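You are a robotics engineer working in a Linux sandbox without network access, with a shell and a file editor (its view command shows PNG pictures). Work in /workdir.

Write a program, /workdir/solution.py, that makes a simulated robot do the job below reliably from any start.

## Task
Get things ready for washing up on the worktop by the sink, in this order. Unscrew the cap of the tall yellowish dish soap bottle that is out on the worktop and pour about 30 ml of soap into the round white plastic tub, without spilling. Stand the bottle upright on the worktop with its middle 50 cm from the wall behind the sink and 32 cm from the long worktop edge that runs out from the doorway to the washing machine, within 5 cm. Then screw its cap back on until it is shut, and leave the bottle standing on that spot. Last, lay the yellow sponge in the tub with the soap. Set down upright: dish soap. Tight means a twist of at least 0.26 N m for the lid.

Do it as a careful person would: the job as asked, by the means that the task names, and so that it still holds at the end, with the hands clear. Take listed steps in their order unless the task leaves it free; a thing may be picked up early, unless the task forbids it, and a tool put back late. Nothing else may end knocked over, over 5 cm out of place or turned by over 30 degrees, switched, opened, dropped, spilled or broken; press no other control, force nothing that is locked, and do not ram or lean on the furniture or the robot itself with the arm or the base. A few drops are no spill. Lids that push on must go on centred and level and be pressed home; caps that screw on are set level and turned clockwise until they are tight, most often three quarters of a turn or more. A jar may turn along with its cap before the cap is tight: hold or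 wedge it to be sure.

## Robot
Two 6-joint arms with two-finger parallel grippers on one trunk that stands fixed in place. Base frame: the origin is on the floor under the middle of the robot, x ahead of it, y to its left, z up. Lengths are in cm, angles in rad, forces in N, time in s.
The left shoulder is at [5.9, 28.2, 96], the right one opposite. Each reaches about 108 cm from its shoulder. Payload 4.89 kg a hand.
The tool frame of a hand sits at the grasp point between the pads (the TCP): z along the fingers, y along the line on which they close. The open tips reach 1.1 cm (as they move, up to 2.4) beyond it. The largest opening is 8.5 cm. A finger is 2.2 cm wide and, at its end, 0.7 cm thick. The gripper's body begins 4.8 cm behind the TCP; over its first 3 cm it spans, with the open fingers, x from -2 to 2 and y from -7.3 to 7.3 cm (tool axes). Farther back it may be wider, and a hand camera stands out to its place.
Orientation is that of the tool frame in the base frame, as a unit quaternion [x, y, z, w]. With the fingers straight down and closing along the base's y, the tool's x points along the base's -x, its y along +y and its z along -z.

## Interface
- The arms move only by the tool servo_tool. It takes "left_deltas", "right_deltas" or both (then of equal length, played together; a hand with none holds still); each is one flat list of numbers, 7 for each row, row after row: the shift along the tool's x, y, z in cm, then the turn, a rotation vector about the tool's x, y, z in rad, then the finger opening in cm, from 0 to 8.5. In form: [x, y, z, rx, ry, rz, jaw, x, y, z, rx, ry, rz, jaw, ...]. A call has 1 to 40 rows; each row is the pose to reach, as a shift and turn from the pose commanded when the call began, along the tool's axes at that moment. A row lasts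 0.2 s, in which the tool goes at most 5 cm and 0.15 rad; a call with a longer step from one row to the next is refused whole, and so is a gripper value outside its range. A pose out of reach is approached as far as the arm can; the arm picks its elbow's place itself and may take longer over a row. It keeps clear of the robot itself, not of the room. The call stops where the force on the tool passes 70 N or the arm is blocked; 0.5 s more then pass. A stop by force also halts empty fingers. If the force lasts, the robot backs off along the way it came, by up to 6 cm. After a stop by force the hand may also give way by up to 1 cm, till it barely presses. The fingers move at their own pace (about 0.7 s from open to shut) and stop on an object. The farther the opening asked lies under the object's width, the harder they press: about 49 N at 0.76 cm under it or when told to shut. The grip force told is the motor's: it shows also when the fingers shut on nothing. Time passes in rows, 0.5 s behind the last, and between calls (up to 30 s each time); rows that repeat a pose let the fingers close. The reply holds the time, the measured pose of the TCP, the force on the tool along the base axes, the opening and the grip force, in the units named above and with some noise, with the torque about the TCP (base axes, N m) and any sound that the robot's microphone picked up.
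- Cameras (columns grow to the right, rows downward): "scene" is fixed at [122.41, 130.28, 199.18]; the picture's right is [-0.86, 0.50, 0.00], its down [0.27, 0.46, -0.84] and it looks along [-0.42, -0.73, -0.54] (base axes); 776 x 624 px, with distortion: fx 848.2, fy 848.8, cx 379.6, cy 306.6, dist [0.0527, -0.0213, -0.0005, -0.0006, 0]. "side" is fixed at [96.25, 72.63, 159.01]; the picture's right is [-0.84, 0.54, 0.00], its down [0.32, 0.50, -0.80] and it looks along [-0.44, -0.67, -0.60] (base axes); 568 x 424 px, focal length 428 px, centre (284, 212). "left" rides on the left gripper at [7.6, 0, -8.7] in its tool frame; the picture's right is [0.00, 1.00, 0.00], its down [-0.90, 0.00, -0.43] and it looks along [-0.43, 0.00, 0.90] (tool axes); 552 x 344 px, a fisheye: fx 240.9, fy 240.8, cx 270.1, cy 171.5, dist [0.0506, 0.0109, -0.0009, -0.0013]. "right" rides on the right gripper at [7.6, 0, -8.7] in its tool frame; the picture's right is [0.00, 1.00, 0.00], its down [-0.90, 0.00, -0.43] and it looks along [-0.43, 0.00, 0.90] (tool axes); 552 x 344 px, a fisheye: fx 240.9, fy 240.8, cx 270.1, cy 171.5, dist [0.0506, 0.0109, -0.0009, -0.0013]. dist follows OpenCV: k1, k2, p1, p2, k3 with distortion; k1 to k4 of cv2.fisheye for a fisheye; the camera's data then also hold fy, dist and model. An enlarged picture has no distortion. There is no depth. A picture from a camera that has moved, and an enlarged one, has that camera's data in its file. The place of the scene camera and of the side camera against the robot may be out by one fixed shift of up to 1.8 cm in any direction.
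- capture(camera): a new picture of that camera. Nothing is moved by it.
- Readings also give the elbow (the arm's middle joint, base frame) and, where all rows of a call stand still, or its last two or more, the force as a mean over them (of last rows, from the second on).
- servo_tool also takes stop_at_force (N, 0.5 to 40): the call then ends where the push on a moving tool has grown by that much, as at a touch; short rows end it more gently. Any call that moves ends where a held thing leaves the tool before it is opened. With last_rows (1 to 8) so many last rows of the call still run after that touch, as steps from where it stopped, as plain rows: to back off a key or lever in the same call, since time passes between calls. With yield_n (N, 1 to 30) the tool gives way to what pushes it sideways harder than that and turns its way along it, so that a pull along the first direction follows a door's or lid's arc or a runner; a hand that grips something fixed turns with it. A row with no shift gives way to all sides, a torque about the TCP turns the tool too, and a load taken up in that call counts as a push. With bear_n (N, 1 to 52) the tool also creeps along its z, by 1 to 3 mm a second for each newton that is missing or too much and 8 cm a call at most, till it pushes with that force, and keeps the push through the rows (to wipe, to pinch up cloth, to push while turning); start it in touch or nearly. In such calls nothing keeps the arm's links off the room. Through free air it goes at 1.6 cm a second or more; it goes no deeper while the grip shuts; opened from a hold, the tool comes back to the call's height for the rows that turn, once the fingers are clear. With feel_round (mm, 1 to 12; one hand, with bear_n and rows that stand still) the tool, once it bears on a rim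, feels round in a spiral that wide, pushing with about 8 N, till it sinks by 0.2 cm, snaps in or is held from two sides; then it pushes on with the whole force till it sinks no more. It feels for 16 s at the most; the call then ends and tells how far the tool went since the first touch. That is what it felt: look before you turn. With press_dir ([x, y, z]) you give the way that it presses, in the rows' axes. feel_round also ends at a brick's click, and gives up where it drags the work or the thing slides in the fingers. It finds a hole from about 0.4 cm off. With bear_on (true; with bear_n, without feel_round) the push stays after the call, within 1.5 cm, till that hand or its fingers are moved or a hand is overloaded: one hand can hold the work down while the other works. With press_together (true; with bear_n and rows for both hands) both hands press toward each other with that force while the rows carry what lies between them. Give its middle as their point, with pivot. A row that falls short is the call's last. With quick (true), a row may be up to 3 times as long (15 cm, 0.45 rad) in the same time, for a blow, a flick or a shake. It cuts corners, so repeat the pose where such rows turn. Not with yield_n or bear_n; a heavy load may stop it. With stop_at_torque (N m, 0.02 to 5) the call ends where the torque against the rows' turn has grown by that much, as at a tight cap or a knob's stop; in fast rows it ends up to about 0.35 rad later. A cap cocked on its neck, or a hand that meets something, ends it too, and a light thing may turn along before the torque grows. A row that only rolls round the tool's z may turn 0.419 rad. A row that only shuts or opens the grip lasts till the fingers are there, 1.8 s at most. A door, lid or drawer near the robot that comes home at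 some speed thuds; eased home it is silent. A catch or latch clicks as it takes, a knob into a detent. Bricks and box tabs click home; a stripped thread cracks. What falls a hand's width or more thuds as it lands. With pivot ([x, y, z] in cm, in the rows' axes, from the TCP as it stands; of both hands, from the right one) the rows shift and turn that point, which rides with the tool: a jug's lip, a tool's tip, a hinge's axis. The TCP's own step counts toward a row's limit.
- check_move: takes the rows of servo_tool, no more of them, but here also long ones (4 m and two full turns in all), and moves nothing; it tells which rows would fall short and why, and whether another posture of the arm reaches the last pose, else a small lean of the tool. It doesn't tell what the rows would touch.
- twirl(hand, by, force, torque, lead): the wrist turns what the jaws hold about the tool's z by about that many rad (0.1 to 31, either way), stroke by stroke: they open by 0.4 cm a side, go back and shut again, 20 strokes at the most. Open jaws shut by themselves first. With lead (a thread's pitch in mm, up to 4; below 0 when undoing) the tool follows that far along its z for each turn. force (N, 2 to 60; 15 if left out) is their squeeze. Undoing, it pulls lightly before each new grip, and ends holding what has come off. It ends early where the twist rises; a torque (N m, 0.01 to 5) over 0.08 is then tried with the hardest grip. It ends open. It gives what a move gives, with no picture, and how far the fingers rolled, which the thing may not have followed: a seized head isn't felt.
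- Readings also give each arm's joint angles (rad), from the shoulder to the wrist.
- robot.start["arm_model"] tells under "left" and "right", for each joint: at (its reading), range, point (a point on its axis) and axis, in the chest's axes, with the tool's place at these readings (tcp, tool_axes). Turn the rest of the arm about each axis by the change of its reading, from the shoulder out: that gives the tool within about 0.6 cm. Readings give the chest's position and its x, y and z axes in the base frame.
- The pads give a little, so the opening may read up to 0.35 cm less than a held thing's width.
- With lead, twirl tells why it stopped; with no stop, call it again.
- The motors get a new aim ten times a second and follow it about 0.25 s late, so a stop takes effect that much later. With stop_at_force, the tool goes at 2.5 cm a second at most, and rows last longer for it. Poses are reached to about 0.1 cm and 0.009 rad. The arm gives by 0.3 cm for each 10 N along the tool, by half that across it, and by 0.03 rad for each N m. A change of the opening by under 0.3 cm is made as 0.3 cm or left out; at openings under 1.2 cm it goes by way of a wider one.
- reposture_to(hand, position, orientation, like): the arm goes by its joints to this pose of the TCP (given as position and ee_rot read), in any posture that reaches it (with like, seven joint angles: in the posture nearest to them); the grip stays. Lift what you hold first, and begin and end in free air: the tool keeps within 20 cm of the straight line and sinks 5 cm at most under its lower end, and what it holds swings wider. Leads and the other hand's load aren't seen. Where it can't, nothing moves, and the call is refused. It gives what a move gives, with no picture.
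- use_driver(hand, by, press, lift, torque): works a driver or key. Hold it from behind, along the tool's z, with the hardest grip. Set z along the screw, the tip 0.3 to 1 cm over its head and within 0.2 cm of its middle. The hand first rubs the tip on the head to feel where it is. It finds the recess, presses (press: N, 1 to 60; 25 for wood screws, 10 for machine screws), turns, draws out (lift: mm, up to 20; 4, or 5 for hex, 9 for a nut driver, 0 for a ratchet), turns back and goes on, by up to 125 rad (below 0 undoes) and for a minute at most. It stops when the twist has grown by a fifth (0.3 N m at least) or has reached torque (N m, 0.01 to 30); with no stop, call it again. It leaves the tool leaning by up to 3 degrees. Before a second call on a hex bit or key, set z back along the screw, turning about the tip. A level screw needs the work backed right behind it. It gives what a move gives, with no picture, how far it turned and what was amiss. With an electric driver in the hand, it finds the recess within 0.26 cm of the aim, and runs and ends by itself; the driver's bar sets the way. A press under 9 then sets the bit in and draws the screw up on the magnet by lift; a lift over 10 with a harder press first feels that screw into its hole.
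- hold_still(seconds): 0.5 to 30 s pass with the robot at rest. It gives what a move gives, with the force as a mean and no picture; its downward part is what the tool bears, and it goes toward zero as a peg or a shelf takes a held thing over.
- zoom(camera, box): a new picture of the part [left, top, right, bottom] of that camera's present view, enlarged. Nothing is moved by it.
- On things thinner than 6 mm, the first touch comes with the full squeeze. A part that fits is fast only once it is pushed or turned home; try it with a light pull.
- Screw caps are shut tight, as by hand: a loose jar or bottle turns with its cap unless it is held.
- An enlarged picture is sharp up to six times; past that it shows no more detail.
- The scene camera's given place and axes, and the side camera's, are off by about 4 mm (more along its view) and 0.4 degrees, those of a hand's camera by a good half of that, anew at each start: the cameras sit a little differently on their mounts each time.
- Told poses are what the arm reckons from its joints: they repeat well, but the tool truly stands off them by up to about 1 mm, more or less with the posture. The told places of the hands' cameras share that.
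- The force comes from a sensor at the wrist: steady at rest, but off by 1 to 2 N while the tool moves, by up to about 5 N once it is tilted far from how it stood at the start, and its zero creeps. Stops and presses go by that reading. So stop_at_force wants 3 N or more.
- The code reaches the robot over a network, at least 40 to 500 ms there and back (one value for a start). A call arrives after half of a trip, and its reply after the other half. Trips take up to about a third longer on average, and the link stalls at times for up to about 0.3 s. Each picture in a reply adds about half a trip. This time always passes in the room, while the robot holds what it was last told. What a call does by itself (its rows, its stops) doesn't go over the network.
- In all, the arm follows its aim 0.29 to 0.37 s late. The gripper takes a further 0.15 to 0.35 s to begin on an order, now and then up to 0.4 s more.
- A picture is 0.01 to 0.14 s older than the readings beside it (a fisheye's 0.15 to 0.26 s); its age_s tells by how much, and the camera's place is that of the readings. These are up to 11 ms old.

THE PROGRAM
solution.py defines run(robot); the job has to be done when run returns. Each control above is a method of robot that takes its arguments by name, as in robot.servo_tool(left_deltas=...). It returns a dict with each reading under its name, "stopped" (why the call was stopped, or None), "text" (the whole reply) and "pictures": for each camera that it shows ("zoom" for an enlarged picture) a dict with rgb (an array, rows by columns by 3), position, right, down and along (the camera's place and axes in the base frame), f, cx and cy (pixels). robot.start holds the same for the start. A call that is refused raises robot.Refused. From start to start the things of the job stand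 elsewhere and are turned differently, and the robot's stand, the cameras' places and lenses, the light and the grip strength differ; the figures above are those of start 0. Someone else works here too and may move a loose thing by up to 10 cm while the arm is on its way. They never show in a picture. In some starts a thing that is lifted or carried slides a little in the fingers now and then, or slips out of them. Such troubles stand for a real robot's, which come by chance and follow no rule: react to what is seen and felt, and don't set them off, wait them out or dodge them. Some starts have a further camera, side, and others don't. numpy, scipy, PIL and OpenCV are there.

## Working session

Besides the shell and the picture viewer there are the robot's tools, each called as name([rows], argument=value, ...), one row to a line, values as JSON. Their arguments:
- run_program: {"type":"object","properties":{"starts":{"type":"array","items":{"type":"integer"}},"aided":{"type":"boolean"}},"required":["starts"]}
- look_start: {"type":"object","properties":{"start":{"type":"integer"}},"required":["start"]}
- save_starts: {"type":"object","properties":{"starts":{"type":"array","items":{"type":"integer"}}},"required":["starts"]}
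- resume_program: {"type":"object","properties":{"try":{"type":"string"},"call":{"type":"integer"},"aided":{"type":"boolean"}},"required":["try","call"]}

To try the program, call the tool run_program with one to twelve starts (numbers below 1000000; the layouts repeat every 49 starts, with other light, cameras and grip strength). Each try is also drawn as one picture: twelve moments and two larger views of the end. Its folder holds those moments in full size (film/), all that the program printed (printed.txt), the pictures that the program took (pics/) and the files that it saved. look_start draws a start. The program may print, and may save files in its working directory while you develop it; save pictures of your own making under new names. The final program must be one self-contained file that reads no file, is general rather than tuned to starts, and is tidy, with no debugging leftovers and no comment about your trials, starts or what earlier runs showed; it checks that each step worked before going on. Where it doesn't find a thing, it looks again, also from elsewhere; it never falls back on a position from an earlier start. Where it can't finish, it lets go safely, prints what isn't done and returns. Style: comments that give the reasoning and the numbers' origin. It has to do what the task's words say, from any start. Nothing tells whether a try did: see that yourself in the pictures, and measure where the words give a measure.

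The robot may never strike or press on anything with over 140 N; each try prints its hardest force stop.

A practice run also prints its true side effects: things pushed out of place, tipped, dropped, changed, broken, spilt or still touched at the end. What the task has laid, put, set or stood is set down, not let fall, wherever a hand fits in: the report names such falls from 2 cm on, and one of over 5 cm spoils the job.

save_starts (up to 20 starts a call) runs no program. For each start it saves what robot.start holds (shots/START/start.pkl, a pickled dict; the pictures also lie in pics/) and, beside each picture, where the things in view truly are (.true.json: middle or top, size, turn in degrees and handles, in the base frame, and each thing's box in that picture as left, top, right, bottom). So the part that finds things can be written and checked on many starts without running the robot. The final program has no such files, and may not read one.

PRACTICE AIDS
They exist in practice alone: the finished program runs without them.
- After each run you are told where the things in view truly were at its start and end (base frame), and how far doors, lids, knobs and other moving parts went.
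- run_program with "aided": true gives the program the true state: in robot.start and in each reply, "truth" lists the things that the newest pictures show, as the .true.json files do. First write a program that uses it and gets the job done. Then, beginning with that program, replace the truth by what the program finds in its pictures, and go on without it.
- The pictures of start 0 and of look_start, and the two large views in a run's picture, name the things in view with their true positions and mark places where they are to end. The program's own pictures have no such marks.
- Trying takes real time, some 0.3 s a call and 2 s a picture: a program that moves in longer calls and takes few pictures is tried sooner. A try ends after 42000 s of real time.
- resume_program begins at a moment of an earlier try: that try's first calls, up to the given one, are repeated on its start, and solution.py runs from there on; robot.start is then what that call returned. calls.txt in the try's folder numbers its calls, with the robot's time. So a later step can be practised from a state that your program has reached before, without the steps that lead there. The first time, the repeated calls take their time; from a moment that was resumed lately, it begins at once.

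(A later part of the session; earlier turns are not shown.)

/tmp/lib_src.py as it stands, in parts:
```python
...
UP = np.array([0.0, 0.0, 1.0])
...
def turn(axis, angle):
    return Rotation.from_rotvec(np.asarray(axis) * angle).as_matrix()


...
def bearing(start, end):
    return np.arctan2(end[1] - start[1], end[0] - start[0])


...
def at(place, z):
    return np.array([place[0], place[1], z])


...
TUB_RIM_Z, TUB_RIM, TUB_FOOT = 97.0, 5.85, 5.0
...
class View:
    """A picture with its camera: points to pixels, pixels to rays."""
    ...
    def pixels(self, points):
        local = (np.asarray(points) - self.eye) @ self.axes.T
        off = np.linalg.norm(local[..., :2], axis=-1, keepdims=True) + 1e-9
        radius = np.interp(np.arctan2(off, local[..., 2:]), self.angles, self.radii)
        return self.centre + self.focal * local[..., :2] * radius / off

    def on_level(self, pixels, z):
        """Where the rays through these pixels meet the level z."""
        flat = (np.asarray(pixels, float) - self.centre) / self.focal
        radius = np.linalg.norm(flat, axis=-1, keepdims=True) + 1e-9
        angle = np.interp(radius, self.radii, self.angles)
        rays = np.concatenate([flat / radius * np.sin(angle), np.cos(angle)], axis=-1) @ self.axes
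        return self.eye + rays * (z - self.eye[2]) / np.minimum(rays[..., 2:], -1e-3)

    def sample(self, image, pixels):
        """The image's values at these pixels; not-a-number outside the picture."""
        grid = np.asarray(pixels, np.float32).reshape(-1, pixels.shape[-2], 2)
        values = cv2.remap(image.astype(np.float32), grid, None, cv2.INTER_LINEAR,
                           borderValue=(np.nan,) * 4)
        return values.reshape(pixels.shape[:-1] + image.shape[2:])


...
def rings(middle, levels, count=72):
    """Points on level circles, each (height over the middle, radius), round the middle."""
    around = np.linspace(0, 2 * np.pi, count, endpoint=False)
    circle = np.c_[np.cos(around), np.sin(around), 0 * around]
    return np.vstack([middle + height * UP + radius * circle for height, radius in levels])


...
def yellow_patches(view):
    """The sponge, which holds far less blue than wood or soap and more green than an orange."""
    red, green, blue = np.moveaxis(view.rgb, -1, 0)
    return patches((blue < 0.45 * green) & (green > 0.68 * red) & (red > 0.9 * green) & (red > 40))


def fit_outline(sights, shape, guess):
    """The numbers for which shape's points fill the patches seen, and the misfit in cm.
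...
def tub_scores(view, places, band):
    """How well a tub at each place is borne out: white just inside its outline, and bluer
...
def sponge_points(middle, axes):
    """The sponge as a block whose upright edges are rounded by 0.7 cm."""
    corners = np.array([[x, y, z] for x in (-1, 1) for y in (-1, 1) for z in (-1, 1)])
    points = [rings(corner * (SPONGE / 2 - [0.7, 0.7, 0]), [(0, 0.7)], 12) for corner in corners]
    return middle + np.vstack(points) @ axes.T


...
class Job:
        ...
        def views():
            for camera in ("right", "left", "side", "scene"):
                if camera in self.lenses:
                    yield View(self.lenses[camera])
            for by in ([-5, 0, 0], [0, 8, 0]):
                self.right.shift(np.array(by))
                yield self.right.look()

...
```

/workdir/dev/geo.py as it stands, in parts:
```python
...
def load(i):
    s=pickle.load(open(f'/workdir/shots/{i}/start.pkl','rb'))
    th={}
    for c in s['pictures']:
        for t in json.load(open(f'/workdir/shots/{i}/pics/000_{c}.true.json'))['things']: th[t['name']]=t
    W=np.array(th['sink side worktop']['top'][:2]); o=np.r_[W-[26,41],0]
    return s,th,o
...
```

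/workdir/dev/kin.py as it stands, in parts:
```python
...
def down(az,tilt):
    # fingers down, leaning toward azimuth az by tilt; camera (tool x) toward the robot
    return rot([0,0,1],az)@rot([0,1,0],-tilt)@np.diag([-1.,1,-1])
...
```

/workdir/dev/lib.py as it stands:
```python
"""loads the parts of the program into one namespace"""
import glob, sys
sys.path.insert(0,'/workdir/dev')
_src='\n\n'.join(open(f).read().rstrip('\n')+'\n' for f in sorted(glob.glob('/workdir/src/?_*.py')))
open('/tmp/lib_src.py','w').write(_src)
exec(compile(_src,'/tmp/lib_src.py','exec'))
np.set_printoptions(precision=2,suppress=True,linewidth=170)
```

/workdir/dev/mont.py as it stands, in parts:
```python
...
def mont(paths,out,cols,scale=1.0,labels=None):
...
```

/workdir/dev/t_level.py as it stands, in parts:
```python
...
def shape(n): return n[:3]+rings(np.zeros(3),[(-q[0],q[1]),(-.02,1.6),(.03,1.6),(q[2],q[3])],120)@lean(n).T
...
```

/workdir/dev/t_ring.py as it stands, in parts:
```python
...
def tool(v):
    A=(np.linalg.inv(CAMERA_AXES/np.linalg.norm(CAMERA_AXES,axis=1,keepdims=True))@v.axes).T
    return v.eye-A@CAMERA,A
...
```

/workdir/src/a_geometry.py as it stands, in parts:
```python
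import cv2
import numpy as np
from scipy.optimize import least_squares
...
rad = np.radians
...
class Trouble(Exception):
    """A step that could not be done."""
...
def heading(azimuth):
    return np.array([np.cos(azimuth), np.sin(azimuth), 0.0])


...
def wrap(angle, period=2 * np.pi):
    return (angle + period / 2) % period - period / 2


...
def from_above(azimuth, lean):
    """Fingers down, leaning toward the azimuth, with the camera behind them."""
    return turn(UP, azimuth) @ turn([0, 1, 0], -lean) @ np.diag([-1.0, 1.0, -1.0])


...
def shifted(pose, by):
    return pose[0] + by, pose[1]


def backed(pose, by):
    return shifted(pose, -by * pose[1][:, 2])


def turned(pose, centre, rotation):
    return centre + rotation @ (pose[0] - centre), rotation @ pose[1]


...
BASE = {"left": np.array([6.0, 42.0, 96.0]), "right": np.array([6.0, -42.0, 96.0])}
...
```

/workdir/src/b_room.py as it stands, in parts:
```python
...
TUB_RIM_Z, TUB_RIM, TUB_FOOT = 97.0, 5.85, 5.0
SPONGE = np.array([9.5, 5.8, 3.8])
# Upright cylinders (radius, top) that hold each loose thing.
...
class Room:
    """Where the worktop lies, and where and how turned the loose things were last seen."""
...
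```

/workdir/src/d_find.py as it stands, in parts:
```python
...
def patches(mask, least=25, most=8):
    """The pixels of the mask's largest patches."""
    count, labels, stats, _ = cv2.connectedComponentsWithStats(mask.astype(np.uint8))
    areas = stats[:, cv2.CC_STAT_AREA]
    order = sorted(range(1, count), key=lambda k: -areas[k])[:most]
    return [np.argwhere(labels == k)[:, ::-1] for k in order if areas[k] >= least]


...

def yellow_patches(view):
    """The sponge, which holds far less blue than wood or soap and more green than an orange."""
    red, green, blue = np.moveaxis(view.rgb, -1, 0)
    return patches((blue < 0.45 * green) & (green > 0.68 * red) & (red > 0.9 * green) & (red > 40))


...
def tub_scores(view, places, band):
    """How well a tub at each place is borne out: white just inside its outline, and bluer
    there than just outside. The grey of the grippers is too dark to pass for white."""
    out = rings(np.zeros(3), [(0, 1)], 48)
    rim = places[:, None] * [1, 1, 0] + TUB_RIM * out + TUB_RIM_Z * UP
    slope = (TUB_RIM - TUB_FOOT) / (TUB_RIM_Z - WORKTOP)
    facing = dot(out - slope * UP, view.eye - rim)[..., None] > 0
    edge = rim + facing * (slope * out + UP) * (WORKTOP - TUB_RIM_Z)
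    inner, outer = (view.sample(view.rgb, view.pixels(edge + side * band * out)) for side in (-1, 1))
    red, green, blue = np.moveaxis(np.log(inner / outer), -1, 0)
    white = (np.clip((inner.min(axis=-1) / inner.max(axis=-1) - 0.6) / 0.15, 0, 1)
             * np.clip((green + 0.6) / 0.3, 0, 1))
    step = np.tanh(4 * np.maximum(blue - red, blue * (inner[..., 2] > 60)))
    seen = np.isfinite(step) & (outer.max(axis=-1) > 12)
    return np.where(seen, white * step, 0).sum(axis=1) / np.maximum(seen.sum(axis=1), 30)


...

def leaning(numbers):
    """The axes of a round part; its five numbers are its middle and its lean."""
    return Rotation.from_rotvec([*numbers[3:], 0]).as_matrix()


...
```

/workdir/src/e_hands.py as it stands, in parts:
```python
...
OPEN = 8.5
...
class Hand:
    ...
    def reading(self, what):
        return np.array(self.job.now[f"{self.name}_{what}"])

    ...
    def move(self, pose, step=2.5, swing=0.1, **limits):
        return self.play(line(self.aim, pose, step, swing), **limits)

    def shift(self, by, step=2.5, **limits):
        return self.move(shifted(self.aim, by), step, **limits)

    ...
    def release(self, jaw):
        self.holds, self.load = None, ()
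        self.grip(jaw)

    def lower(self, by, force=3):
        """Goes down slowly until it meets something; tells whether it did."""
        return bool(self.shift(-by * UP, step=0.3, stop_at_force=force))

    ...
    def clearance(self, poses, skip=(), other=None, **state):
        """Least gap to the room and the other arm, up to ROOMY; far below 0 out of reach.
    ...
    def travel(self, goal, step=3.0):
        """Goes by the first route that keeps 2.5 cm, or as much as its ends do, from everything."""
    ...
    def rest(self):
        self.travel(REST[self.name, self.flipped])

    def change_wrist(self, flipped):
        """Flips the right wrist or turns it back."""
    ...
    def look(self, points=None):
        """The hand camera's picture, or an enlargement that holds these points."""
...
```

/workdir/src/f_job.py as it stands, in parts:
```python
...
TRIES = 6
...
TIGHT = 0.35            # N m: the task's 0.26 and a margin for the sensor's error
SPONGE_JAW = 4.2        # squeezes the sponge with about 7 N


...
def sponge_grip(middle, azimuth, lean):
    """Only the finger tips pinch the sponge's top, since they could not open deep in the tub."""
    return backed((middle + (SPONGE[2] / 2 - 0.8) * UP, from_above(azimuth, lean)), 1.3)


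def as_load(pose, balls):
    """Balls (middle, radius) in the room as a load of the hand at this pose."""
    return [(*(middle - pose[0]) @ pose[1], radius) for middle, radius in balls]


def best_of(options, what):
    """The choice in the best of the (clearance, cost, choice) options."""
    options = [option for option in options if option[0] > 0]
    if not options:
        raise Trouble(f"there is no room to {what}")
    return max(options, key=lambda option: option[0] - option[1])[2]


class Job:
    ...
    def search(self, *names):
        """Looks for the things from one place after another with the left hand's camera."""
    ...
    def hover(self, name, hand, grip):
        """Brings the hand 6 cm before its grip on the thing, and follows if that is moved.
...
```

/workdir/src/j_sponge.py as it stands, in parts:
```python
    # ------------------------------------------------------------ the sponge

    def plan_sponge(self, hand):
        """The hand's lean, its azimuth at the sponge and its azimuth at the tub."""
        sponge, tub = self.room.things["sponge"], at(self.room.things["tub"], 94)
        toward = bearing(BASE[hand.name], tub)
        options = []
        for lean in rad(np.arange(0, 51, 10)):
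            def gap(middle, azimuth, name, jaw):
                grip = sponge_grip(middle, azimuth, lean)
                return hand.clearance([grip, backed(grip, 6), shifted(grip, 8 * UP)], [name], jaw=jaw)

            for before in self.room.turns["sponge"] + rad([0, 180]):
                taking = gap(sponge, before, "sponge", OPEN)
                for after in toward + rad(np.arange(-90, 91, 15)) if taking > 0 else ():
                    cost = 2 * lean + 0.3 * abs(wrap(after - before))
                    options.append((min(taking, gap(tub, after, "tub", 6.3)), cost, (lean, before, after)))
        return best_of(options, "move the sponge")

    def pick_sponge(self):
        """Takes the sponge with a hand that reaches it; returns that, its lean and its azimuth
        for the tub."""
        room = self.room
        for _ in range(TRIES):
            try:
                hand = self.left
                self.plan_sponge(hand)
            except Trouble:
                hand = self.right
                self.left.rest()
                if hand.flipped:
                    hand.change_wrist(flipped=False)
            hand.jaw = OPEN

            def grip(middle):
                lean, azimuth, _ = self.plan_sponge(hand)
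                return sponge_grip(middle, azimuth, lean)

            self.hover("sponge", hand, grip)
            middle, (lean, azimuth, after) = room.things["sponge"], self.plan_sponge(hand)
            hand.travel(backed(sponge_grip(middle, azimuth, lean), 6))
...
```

```bash
cd /workdir; sed -i 's/SPONGE = np.array(\[9.5, 5.8, 3.8\])/SPONGE = np.array([9.8, 6.05, 3.6])/' src/b_room.py; cat > /tmp/t5.py <<'E'
import sys; sys.path.insert(0,'/workdir/dev')
import lib; from lib import *; from views import views; from geo import pic; import re; from t_ring import tool; from mont import mont
ims=[]
for s in (0,2,6,9,18):
    V=views(f'015_start{s}')
    for v in V[-6:]:
        p=pic(v[3]);w=View(p);T=v[2]
        room=Room(np.zeros(3),0);tub=at(T['food tub']['centre'],97)
        sc=tub_scores(w,tub+np.array([[x,y,0] for x in range(-6,7) for y in range(-6,7)])*.1,.3).max()
        out=f'{s} {v[0]} tub score {sc:.2f}'
        if v[1]=='capture' and 94<T['sponge']['centre'][2] and v in V[-5:-2]:
            tcp,A=tool(w);az=bearing([0,0],-A[:,0]);lean=np.arccos(-A[2,2]);F=turn(UP,az)
            exp=tcp+1.3*A[:,2]-1.0*UP
            sh=lambda n:sponge_points(exp+F@[n[0],n[1],n[2]],F@turn([0,1,0],n[3]))
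            n,mis=fit_outline([(w,np.vstack(yellow_patches(w)[:1]))],sh,[0,0,0,0])
            out+=f' fit {n[:3]} {np.degrees(n[3]):.0f} mis {mis:.2f} true {(T["sponge"]["centre"]-exp)@F} lean {np.degrees(lean):.0f}'
            im=p['rgb'].copy();cv2.polylines(im,[cv2.convexHull(w.pixels(sh(n)).astype(np.int32))],True,(255,0,0),1);ims.append(im)
        print(out)
mont(ims[::3]+ims[1::3][:4],'/tmp/m.png',3,1)
E
python3 /tmp/t5.py
```

```text
0 146 tub score 0.00
0 151 tub score 0.00 fit [ 0.32 -0.14 -1.27] 0 mis 0.05 true [ 0.45  0.   -1.31] lean 10
0 153 tub score 0.68 fit [ 0.07 -0.16 -1.32] -2 mis 0.10 true [ 0.45 -0.09 -1.34] lean 10
0 154 tub score 0.69 fit [ 0.06 -0.16 -1.3 ] -2 mis 0.09 true [ 0.44 -0.09 -1.33] lean 10
0 159 tub score 0.64
0 163 tub score 0.72
2 135 tub score 0.00
2 140 tub score 0.00 fit [ 0.78  0.21 -0.9 ] 3 mis 0.07 true [ 0.76  0.   -0.77] lean 40
2 142 tub score 0.49 fit [ 0.8   0.17 -0.92] 2 mis 0.08 true [ 0.68 -0.09 -0.77] lean 40
2 143 tub score 0.49 fit [ 0.83  0.16 -0.92] 2 mis 0.08 true [ 0.69 -0.09 -0.77] lean 40
2 148 tub score 0.54
2 152 tub score 0.65
6 133 tub score 0.00
6 138 tub score 0.00 fit [ 0.55  0.14 -1.01] 1 mis 0.06 true [ 0.46  0.05 -1.08] lean 30
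6 140 tub score 0.57 fit [-1.16  0.09 -1.49] -13 mis 0.24 true [ 0.45 -0.01 -1.1 ] lean 30
6 141 tub score 0.58 fit [-1.1   0.11 -1.79] -18 mis 0.29 true [ 0.44 -0.01 -1.09] lean 30
6 146 tub score 0.59
6 150 tub score 0.67
9 124 tub score 0.00
9 129 tub score 0.00 fit [ 0.5  -0.19 -1.39] -1 mis 0.04 true [ 0.76 -0.05 -1.13] lean 10
9 131 tub score 0.70 fit [ 0.29 -0.13 -1.43] -1 mis 0.05 true [ 0.78  0.04 -1.1 ] lean 10
9 132 tub score 0.70 fit [ 0.26 -0.1  -1.38] -1 mis 0.05 true [ 0.77  0.04 -1.09] lean 10
9 137 tub score 0.64
9 141 tub score 0.85
18 122 tub score 0.00
18 127 tub score 0.00 fit [ 0.64 -0.06 -1.23] -0 mis 0.06 true [ 0.6   0.18 -1.18] lean 30
18 129 tub score 0.59 fit [ 0.56 -0.09 -1.18] -1 mis 0.08 true [ 0.69  0.22 -1.13] lean 30
18 130 tub score 0.59 fit [ 0.55 -0.09 -1.18] -1 mis 0.08 true [ 0.68  0.22 -1.13] lean 30
18 135 tub score 0.65
18 139 tub score 0.77
```

View /tmp/m.png

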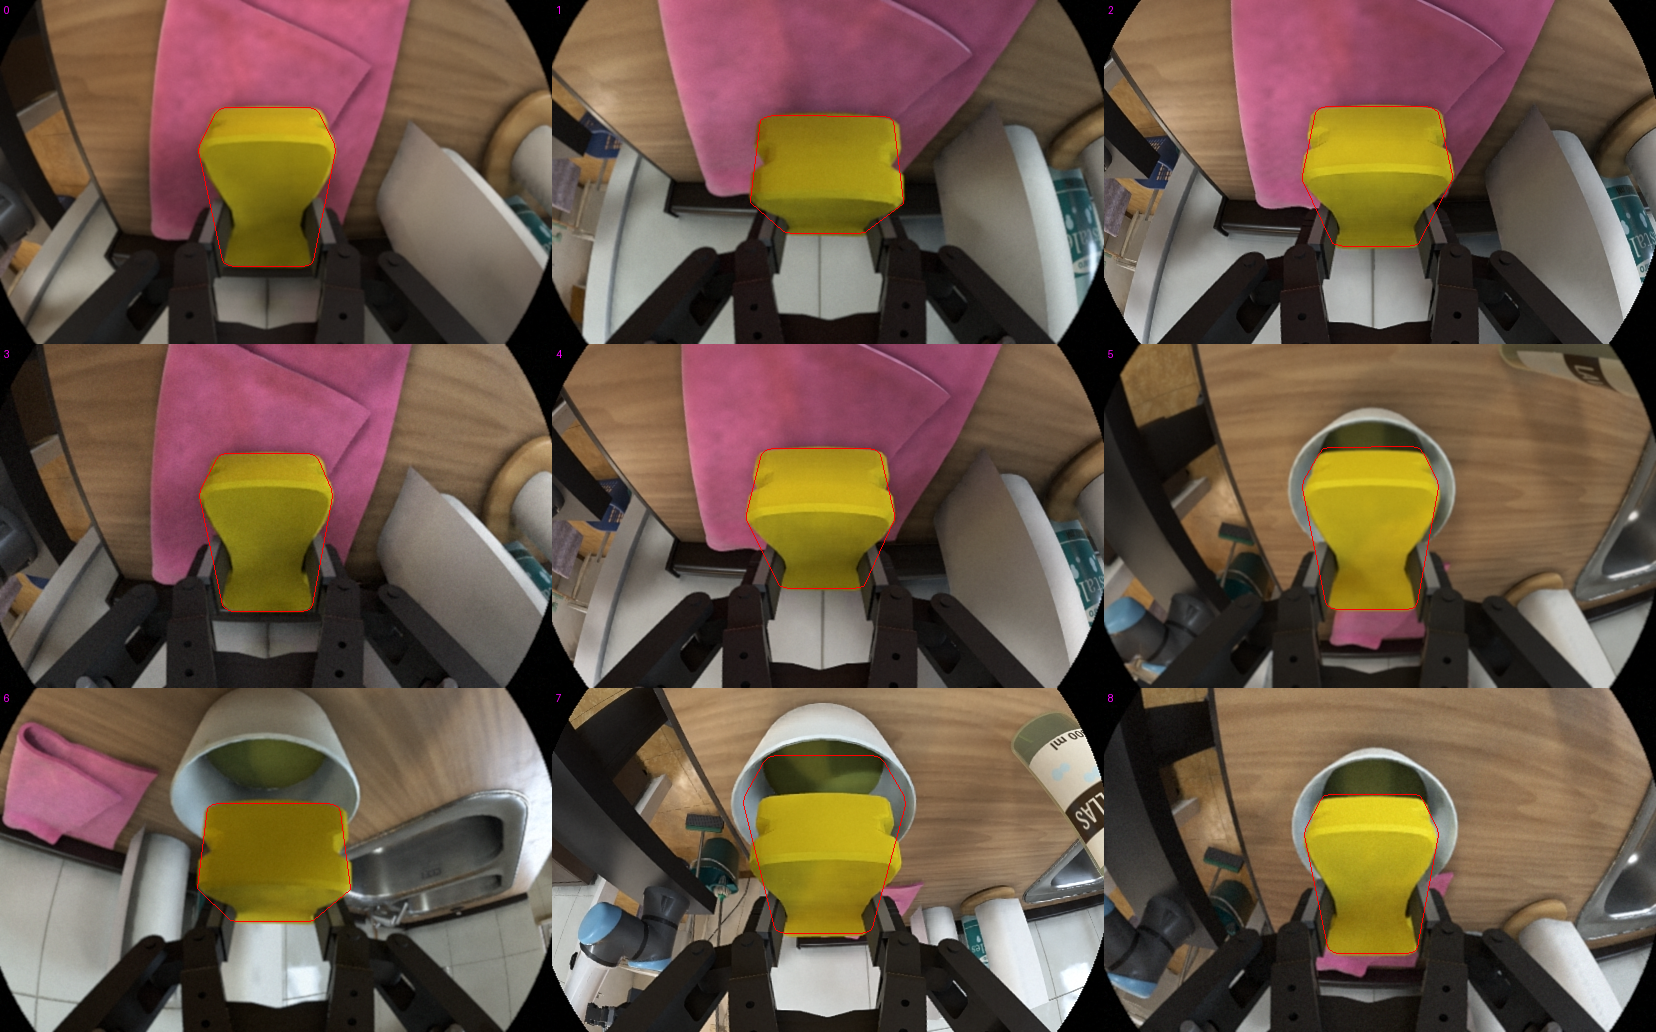

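```bash
cd /workdir; cat > /tmp/t6.py <<'E'
import sys; sys.path.insert(0,'/workdir/dev')
from lib import *; from views import views; from geo import pic; import glob
def st(px):
    r,g,b=px.T;return f'b/g {np.percentile(b/g,[5,50,95,99])} r/g {np.percentile(r/g,[2,50,98])} g {np.percentile(g,[2,50]).round()}'
for run in [f'015_start{s}' for s in (0,2,6,9,18,26)]+[f'014_start{s}' for s in (1,11,23,24)]:
    V=views(run)
    for v in V[:4]+V[-6:]:
        w=View(pic(v[3]));P=yellow_patches(w)
        if P and len(P[0])>3000 and (v in V[:4] or v in (V[-6],V[-4])):
            m=np.zeros(w.rgb.shape[:2],np.uint8);m[P[0][:,1],P[0][:,0]]=1;m=cv2.erode(m,np.ones((5,5)))
            print(run,v[0],st(w.rgb[m>0]))
    if '015' in run and '26' not in run:
        v=V[-4];w=View(pic(v[3]));tub=np.array(v[2]['food tub']['centre']);d=at(w.eye-tub,0);d/=np.linalg.norm(d)
        px=w.pixels(rings(at(tub,91)+d*(2.8 if np.linalg.norm(at(w.eye-tub,0))<10.5 else -1.5),[(0,.3),(0,.6)]))
        print('     soap',st(w.sample(w.rgb,px[None])[0]))
E
python3 /tmp/t6.py
```

```text
015_start0 8 b/g [0.12 0.16 0.21 0.24] r/g [1.13 1.15 1.35] g [ 87. 148.]
015_start0 146 b/g [0.11 0.15 0.2  0.23] r/g [1.12 1.14 1.24] g [ 95. 132.]
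015_start0 153 b/g [0.12 0.16 0.2  0.41] r/g [1.1  1.15 1.26] g [ 78. 161.]
     soap b/g [0.45 0.47 0.48 0.48] r/g [1.01 1.03 1.05] g [66. 69.]
015_start2 9 b/g [0.12 0.16 0.22 0.24] r/g [1.08 1.11 1.29] g [ 78. 140.]
015_start2 135 b/g [0.13 0.16 0.23 0.25] r/g [1.06 1.1  1.26] g [ 89. 114.]
015_start2 142 b/g [0.05 0.08 0.2  0.23] r/g [1.09 1.2  1.25] g [84. 99.]
     soap b/g [0.43 0.45 0.46 0.47] r/g [0.93 0.95 0.96] g [68. 77.]
015_start6 9 b/g [0.15 0.19 0.24 0.26] r/g [1.09 1.11 1.3 ] g [ 98. 168.]
015_start6 133 b/g [0.16 0.18 0.23 0.25] r/g [1.08 1.1  1.23] g [106. 159.]
015_start6 140 b/g [0.14 0.16 0.42 0.44] r/g [0.93 1.13 1.22] g [ 47. 140.]
     soap b/g [0.39 0.43 0.46 0.47] r/g [0.93 0.97 0.99] g [71. 83.]
015_start9 7 b/g [0.18 0.22 0.26 0.27] r/g [1.09 1.17 1.2 ] g [141. 161.]
015_start9 8 b/g [0.14 0.18 0.24 0.27] r/g [1.09 1.11 1.3 ] g [ 94. 165.]
015_start9 124 b/g [0.13 0.16 0.21 0.25] r/g [1.08 1.11 1.22] g [102. 128.]
015_start9 131 b/g [0.14 0.18 0.23 0.26] r/g [1.06 1.1  1.21] g [113. 163.]
     soap b/g [0.47 0.49 0.5  0.5 ] r/g [0.96 0.98 0.99] g [70. 74.]
015_start18 9 b/g [0.13 0.17 0.22 0.25] r/g [1.12 1.15 1.33] g [ 77. 141.]
015_start18 122 b/g [0.14 0.17 0.23 0.25] r/g [1.11 1.13 1.26] g [100. 140.]
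015_start18 129 b/g [0.11 0.15 0.19 0.24] r/g [1.12 1.18 1.26] g [ 99. 132.]
     soap b/g [0.39 0.48 0.5  0.5 ] r/g [0.99 1.01 1.06] g [68. 76.]
015_start26 9 b/g [0.13 0.17 0.22 0.25] r/g [1.1  1.12 1.32] g [ 82. 146.]
014_start1 7 b/g [0.25 0.4  0.44 0.44] r/g [1.35 1.39 1.45] g [44. 66.]
014_start1 9 b/g [0.15 0.18 0.24 0.26] r/g [1.11 1.13 1.32] g [ 89. 167.]
014_start1 80 b/g [0.32 0.39 0.43 0.44] r/g [1.28 1.31 1.39] g [51. 76.]
014_start1 85 b/g [0.24 0.28 0.35 0.4 ] r/g [1.34 1.36 1.4 ] g [61. 80.]
014_start11 8 b/g [0.16 0.19 0.24 0.27] r/g [1.08 1.09 1.26] g [105. 173.]
014_start23 9 b/g [0.12 0.16 0.21 0.23] r/g [1.17 1.2  1.38] g [ 77. 155.]
014_start24 8 b/g [0.16 0.2  0.25 0.27] r/g [1.07 1.08 1.24] g [ 83. 155.]
014_start24 98 b/g [0.36 0.4  0.43 0.44] r/g [1.38 1.41 1.45] g [68. 87.]
014_start24 103 b/g [0.27 0.32 0.38 0.42] r/g [1.39 1.42 1.45] g [78. 94.]
```

```bash
cd /workdir; cat dev/t_sponge.py; python3 dev/t_sponge.py 2>&1 | tail -5; python3 - <<'E'
def sub(f,a,b):
    s=open(f).read();assert s.count(a)==1,(f,a,s.count(a));open(f,'w').write(s.replace(a,b))
f='src/d_find.py'
sub(f,'''def yellow_patches(view):
    """The sponge, which holds far less blue than wood or soap and more green than an orange."""
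    red, green, blue = np.moveaxis(view.rgb, -1, 0)
    return patches((blue < 0.45 * green) & (green > 0.68 * red) & (red > 0.9 * green) & (red > 40))
''','''def is_yellow(rgb):
    """The sponge holds far less blue than wood or soap do, and more green than an orange."""
    red, green, blue = np.moveaxis(rgb, -1, 0)
    return (blue < 0.31 * red) & (green > 0.7 * red) & (red > 0.95 * green) & (red > 40)


def yellow_patches(view):
    return patches(is_yellow(view.rgb))
''')
sub(f,'''    seen = np.isfinite(step) & (outer.max(axis=-1) > 12)
''','''    seen = np.isfinite(step) & (outer.max(axis=-1) > 12) & ~is_yellow(inner) & ~is_yellow(outer)
''')
E
python3 /tmp/t5.py | grep -v "score 0.00$"
```

```text
from geo import *; from plan import *
rad=np.radians
def seed(A,p,flip):
    b=A.P[0];a=np.arctan2(p[1]-b[1],p[0]-b[0]);s=np.sign(A.A[0][2])
    return [s*a-0.15,0.6,1.2,0.3,-1.57,0] if flip else [s*a-0.15,0.5,1.2,1.7,1.57,0]
def ev(A,p,R,flip,o,cyl,w):
    q=A.ik(p,R,seed(A,p,flip))
    if q is None or q[2]<0.25 or abs(np.sin(q[4]))<0.3: return -9
    return clear(spheres(A,q,w),o,cyl)[0]
for i in range(40):
    s,th,o=load(i)
    L=Arm(s['arm_model']['left']);Rr=Arm(s['arm_model']['right'])
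    S=np.r_[th['sponge']['centre'][:2],95.6];T=np.r_[th['food tub']['centre'][:2],96.3];G=o+[32,50,0]
    out=f'{i:2d} {o[:2]} T{np.round(T-o)[:2]} '
    for name,A,flip in [('L',L,0),('R',Rr,0)]:
        out+=name+': '
        for t in [10,20,30,40,50]:
            a=ev(A,S,down(rad(-90),rad(t)),flip,o,[(G,3.6,112.5),(T,6,97)],8)
            b=max(ev(A,T,down(rad(az),rad(t)),flip,o,[(G,3.6,112.5)],6.3) for az in range(-120,91,15))
            out+=f'{a:4.1f}/{b:4.1f} '
    print(out)
35 [ 48. -45.] T[11. 46.] L: -9.0/ 7.6 -9.0/ 7.4  1.7/ 7.2  1.7/ 6.7  1.8/ 4.6 R: -3.4/ 7.6  0.0/ 7.4  1.7/ 7.2  1.7/ 6.7  1.8/ 4.6 
36 [ 43. -40.] T[18. 52.] L:  1.7/ 7.6  1.7/ 7.4  1.7/ 7.2  1.7/ 6.6  1.8/ 4.5 R: -4.4/ 7.6 -2.4/ 7.4 -1.1/ 7.2  0.4/ 6.6  1.3/ 4.5 
37 [ 48. -45.] T[17. 46.] L: -9.0/ 7.6 -9.0/ 7.4  1.7/ 7.2  1.7/ 6.6  1.8/ 4.5 R: -3.4/ 7.6  0.0/ 7.4  1.7/ 7.2  1.7/ 6.6  1.8/ 4.5 
38 [ 48. -35.] T[10. 47.] L:  1.7/ 7.6  1.7/ 7.4  1.7/ 7.2  1.7/ 6.9  1.8/ 4.9 R: -4.5/ 6.2 -4.4/ 7.4 -3.1/ 7.2 -1.3/ 6.9 -0.3/ 4.9 
39 [ 43. -40.] T[12. 37.] L:  1.7/ 7.6  1.7/ 7.4  1.7/ 7.2  1.7/ 6.7  1.8/ 4.6 R: -4.4/ 6.0 -2.4/ 7.2 -1.1/ 7.2  0.4/ 6.7  1.3/ 4.5 
0 151 tub score 0.00 fit [ 0.37 -0.14 -1.35] 1 mis 0.06 true [ 0.45  0.   -1.31] lean 10
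0 153 tub score 0.89 fit [ 0.18 -0.15 -1.38] -1 mis 0.07 true [ 0.45 -0.09 -1.34] lean 10
0 154 tub score 0.89 fit [ 0.18 -0.16 -1.37] -1 mis 0.05 true [ 0.44 -0.09 -1.33] lean 10
0 159 tub score 0.81
0 163 tub score 0.72
2 140 tub score 0.00 fit [ 0.81  0.22 -0.94] 3 mis 0.07 true [ 0.76  0.   -0.77] lean 40
2 142 tub score 0.70 fit [ 0.86  0.16 -0.98] 3 mis 0.09 true [ 0.68 -0.09 -0.77] lean 40
2 143 tub score 0.70 fit [ 0.88  0.16 -0.99] 3 mis 0.09 true [ 0.69 -0.09 -0.77] lean 40
2 148 tub score 0.68
2 152 tub score 0.87
6 138 tub score 0.00 fit [ 0.62  0.13 -1.09] 1 mis 0.08 true [ 0.46  0.05 -1.08] lean 30
6 140 tub score 0.92 fit [ 0.51  0.1  -0.94] 0 mis 0.07 true [ 0.45 -0.01 -1.1 ] lean 30
6 141 tub score 0.93 fit [ 0.49  0.1  -0.96] 0 mis 0.06 true [ 0.44 -0.01 -1.09] lean 30
6 146 tub score 0.76
6 150 tub score 0.79
9 129 tub score 0.00 fit [ 0.54 -0.2  -1.44] -1 mis 0.06 true [ 0.76 -0.05 -1.13] lean 10
9 131 tub score 0.94 fit [ 0.37 -0.16 -1.54] -1 mis 0.05 true [ 0.78  0.04 -1.1 ] lean 10
9 132 tub score 0.94 fit [ 0.36 -0.16 -1.54] -1 mis 0.04 true [ 0.77  0.04 -1.09] lean 10
9 137 tub score 0.81
9 141 tub score 0.85
18 127 tub score 0.00 fit [ 0.71 -0.08 -1.3 ] 0 mis 0.08 true [ 0.6   0.18 -1.18] lean 30
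18 129 tub score 0.94 fit [ 0.65 -0.1  -1.23] -1 mis 0.09 true [ 0.69  0.22 -1.13] lean 30
18 130 tub score 0.94 fit [ 0.64 -0.1  -1.23] -1 mis 0.08 true [ 0.68  0.22 -1.13] lean 30
18 135 tub score 0.80
18 139 tub score 0.80
```

```bash
cd /workdir; python3 - <<'E'
def sub(f,a,b):
    s=open(f).read();assert s.count(a)==1,(f,a,s.count(a));open(f,'w').write(s.replace(a,b))
sub('src/d_find.py','''def leaning(numbers):''','''def find_held_sponge(view, expected, azimuth):
    """The middle of the sponge in the fingers and how far its far end hangs down, or None."""
    def shape(numbers):
        return sponge_points(numbers[:3], turn(UP, azimuth) @ turn([0, 1, 0], numbers[3]))

    for patch in yellow_patches(view)[:1]:
        found, misfit = fit_outline([(view, patch)], shape, [*expected, 0])
        if misfit < 0.25:
            return found[:3], found[3]
    return None


def leaning(numbers):''')
open('src/j_sponge.py','w').write('''    # ------------------------------------------------------------ the sponge

    def sponge_room(self, hand, name, azimuth, lean):
        """The least gap for the hand that takes the sponge, or that lets go of it in the tub."""
        place = self.room.things[name]
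        grip = sponge_grip(place if name == "sponge" else at(place, RELEASE_Z), azimuth, lean)
        return hand.clearance([grip, backed(grip, 8), shifted(grip, 7 * UP)], [name], load=(),
                              jaw=OPEN if name == "sponge" else SPONGE_OPEN)

    def tub_options(self, hand, leans, azimuth):
        """Options of (azimuth, lean) for the hand in the tub; better the less it leans and turns."""
        around = bearing(BASE[hand.name], self.room.things["tub"]) + rad(np.arange(-90, 91, 15))
        return [(self.sponge_room(hand, "tub", other, lean), 2 * lean + 0.3 * abs(wrap(other - azimuth)),
                 (other, lean)) for lean in leans for other in around]

    def plan_sponge(self, hand):
        """The azimuth and the lean for taking the sponge by its long sides."""
        options = []
        for azimuth in self.room.turns["sponge"] + rad([0, 180]):
            for lean in SPONGE_LEANS:
                taking = self.sponge_room(hand, "sponge", azimuth, lean)
                if taking > 0:
                    options += [(min(taking, gap), cost, (azimuth, lean))
                                for gap, cost, _ in self.tub_options(hand, [lean], azimuth)]
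        return best_of(options, "move the sponge")

    def hand_for_sponge(self):
        """The left hand, which is the farther from the door frame, unless it can't reach."""
        try:
            self.plan_sponge(self.left)
        except Trouble:
            self.left.rest()
            if self.right.flipped:
                self.right.change_wrist(flipped=False)
            return self.right
        self.right.rest()
        return self.left

    def pick_sponge(self, hand):
        """Takes the sponge; returns the hand's azimuth and lean."""
        things = self.room.things
        hand.jaw = OPEN
        for _ in range(TRIES):
            self.hover("sponge", hand, lambda middle: sponge_grip(middle, *self.plan_sponge(hand)))
            middle, (azimuth, lean) = things["sponge"], self.plan_sponge(hand)
            grip = sponge_grip(middle, azimuth, lean)
            hand.travel(backed(grip, 6))
            if not hand.move(grip, step=1.0, stop_at_force=6):
                hand.grip(SPONGE_JAW)
                if hand.reading("grip_force") > 1.5:
                    del things["sponge"]
                    hand.holds = "sponge"
                    hand.load = as_load(hand.pose, [(middle + along * heading(azimuth), 2.7)
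                                                    for along in (0, -2.5, 2.5)])
                    hand.shift(2.5 * UP, step=1.0)
                    return azimuth, lean
                hand.grip(OPEN)
            hand.move(backed(hand.aim, 6))
        raise Trouble("the sponge could not be picked up")

    def put_sponge(self, hand, taken, lean):
        """Lowers the sponge into the tub, level and centred, for it only just fits."""
        def plan():
            return best_of(self.tub_options(hand, [lean], taken), "lay the sponge in the tub")[0]

        self.hover("tub", hand, lambda tub: sponge_grip(at(tub, RELEASE_Z + 2.5), plan(), lean))
        (tcp, tool), tub = hand.pose, self.room.things["tub"]
        azimuth, middle = bearing(tool[:, 0], [0, 0]), tcp + tool @ hand.load[0][:3]
        middle, sag = find_held_sponge(hand.look(), middle, azimuth) or (middle, 0)
        level = turn(heading(azimuth - np.pi / 2), np.clip(sag, -0.2, 0.2))
        hand.move(shifted(turned(hand.aim, middle, level), at(tub, TUB_RIM_Z + 2.5) - middle), step=1.5)
        self.room.turns["sponge"] = azimuth
        hand.lower(hand.aim[0][2] - sponge_grip(at(tub, RELEASE_Z), azimuth, lean)[0][2], force=8)
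        hand.release(SPONGE_OPEN)
        hand.shift(6 * UP, step=1.0)

    def settle_sponge(self, hand):
        """Presses the sponge down, whose corners catch on the tub's sloping wall; tells whether
        it then lies within the tub."""
        def plan():
            return best_of(self.tub_options(hand, SPONGE_LEANS, length), "reach into the tub")

        length = self.room.turns["sponge"]
        ends = [length, length + np.pi]
        hand.grip(PRESS_JAW)
        for _ in range(4):
            self.hover("tub", hand, lambda tub: sponge_grip(at(tub, RELEASE_Z + 2.5), *plan()))
            view, tub, (azimuth, lean) = hand.look(), self.room.things["tub"], plan()
            # Where the sponge seems to lie at the height of the rim: all within it, if it is down.
            seen = [view.on_level(patch, TUB_RIM_Z) - tub for patch in yellow_patches(view)]
            seen = [points for points in seen if np.linalg.norm(points.mean(axis=0)) < TUB_RIM]
            if not seen or len(seen[0]) < 300:
                return False
            outside = seen[0][np.linalg.norm(seen[0], axis=1) > TUB_RIM + 0.2]
            if not ends and len(outside) < 20:
                return True
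            for end in ends or [bearing([0, 0], outside.mean(axis=0))]:
                # Leaning fingers pass the rim 3 cm above their tips, and need 2.2 cm to it.
                spot, slant = 2.6 * heading(end), 3 * np.tan(lean) * heading(azimuth)
                spot = slant + (spot - slant) * min(1, 3.3 / np.linalg.norm(spot - slant))
                above = backed((tub + spot + 2.5 * UP, from_above(azimuth, lean)), 2.3)
                hand.move(above)
                hand.lower(6.0, force=8)
                hand.move(above, step=1.0)
            ends = []
        return False

    def lay_sponge(self):
        for _ in range(TRIES):
            self.search("sponge", "tub")
            hand = self.hand_for_sponge()
            with suppress(Slipped):     # it may have fallen into the tub or beside it
                self.put_sponge(hand, *self.pick_sponge(hand))
            settled = self.settle_sponge(hand)
            hand.rest()
            if settled:
                return
        raise Trouble("the sponge does not stay in the tub")
''')
sub('src/f_job.py','''SPONGE_JAW = 4.2        # squeezes the sponge with about 7 N
''','''SPONGE_OPEN, SPONGE_JAW, PRESS_JAW = 6.3, 4.0, 2.0      # the sponge is squeezed with 4 to 7 N
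SPONGE_LEANS = rad(np.arange(0, 51, 10))
RELEASE_Z = 94.2        # the sponge's middle; any deeper, the opening fingers meet the rim
''')
sub('src/a_geometry.py','import cv2\n','from contextlib import suppress\n\nimport cv2\n')
E
```

```text
(no output)
```

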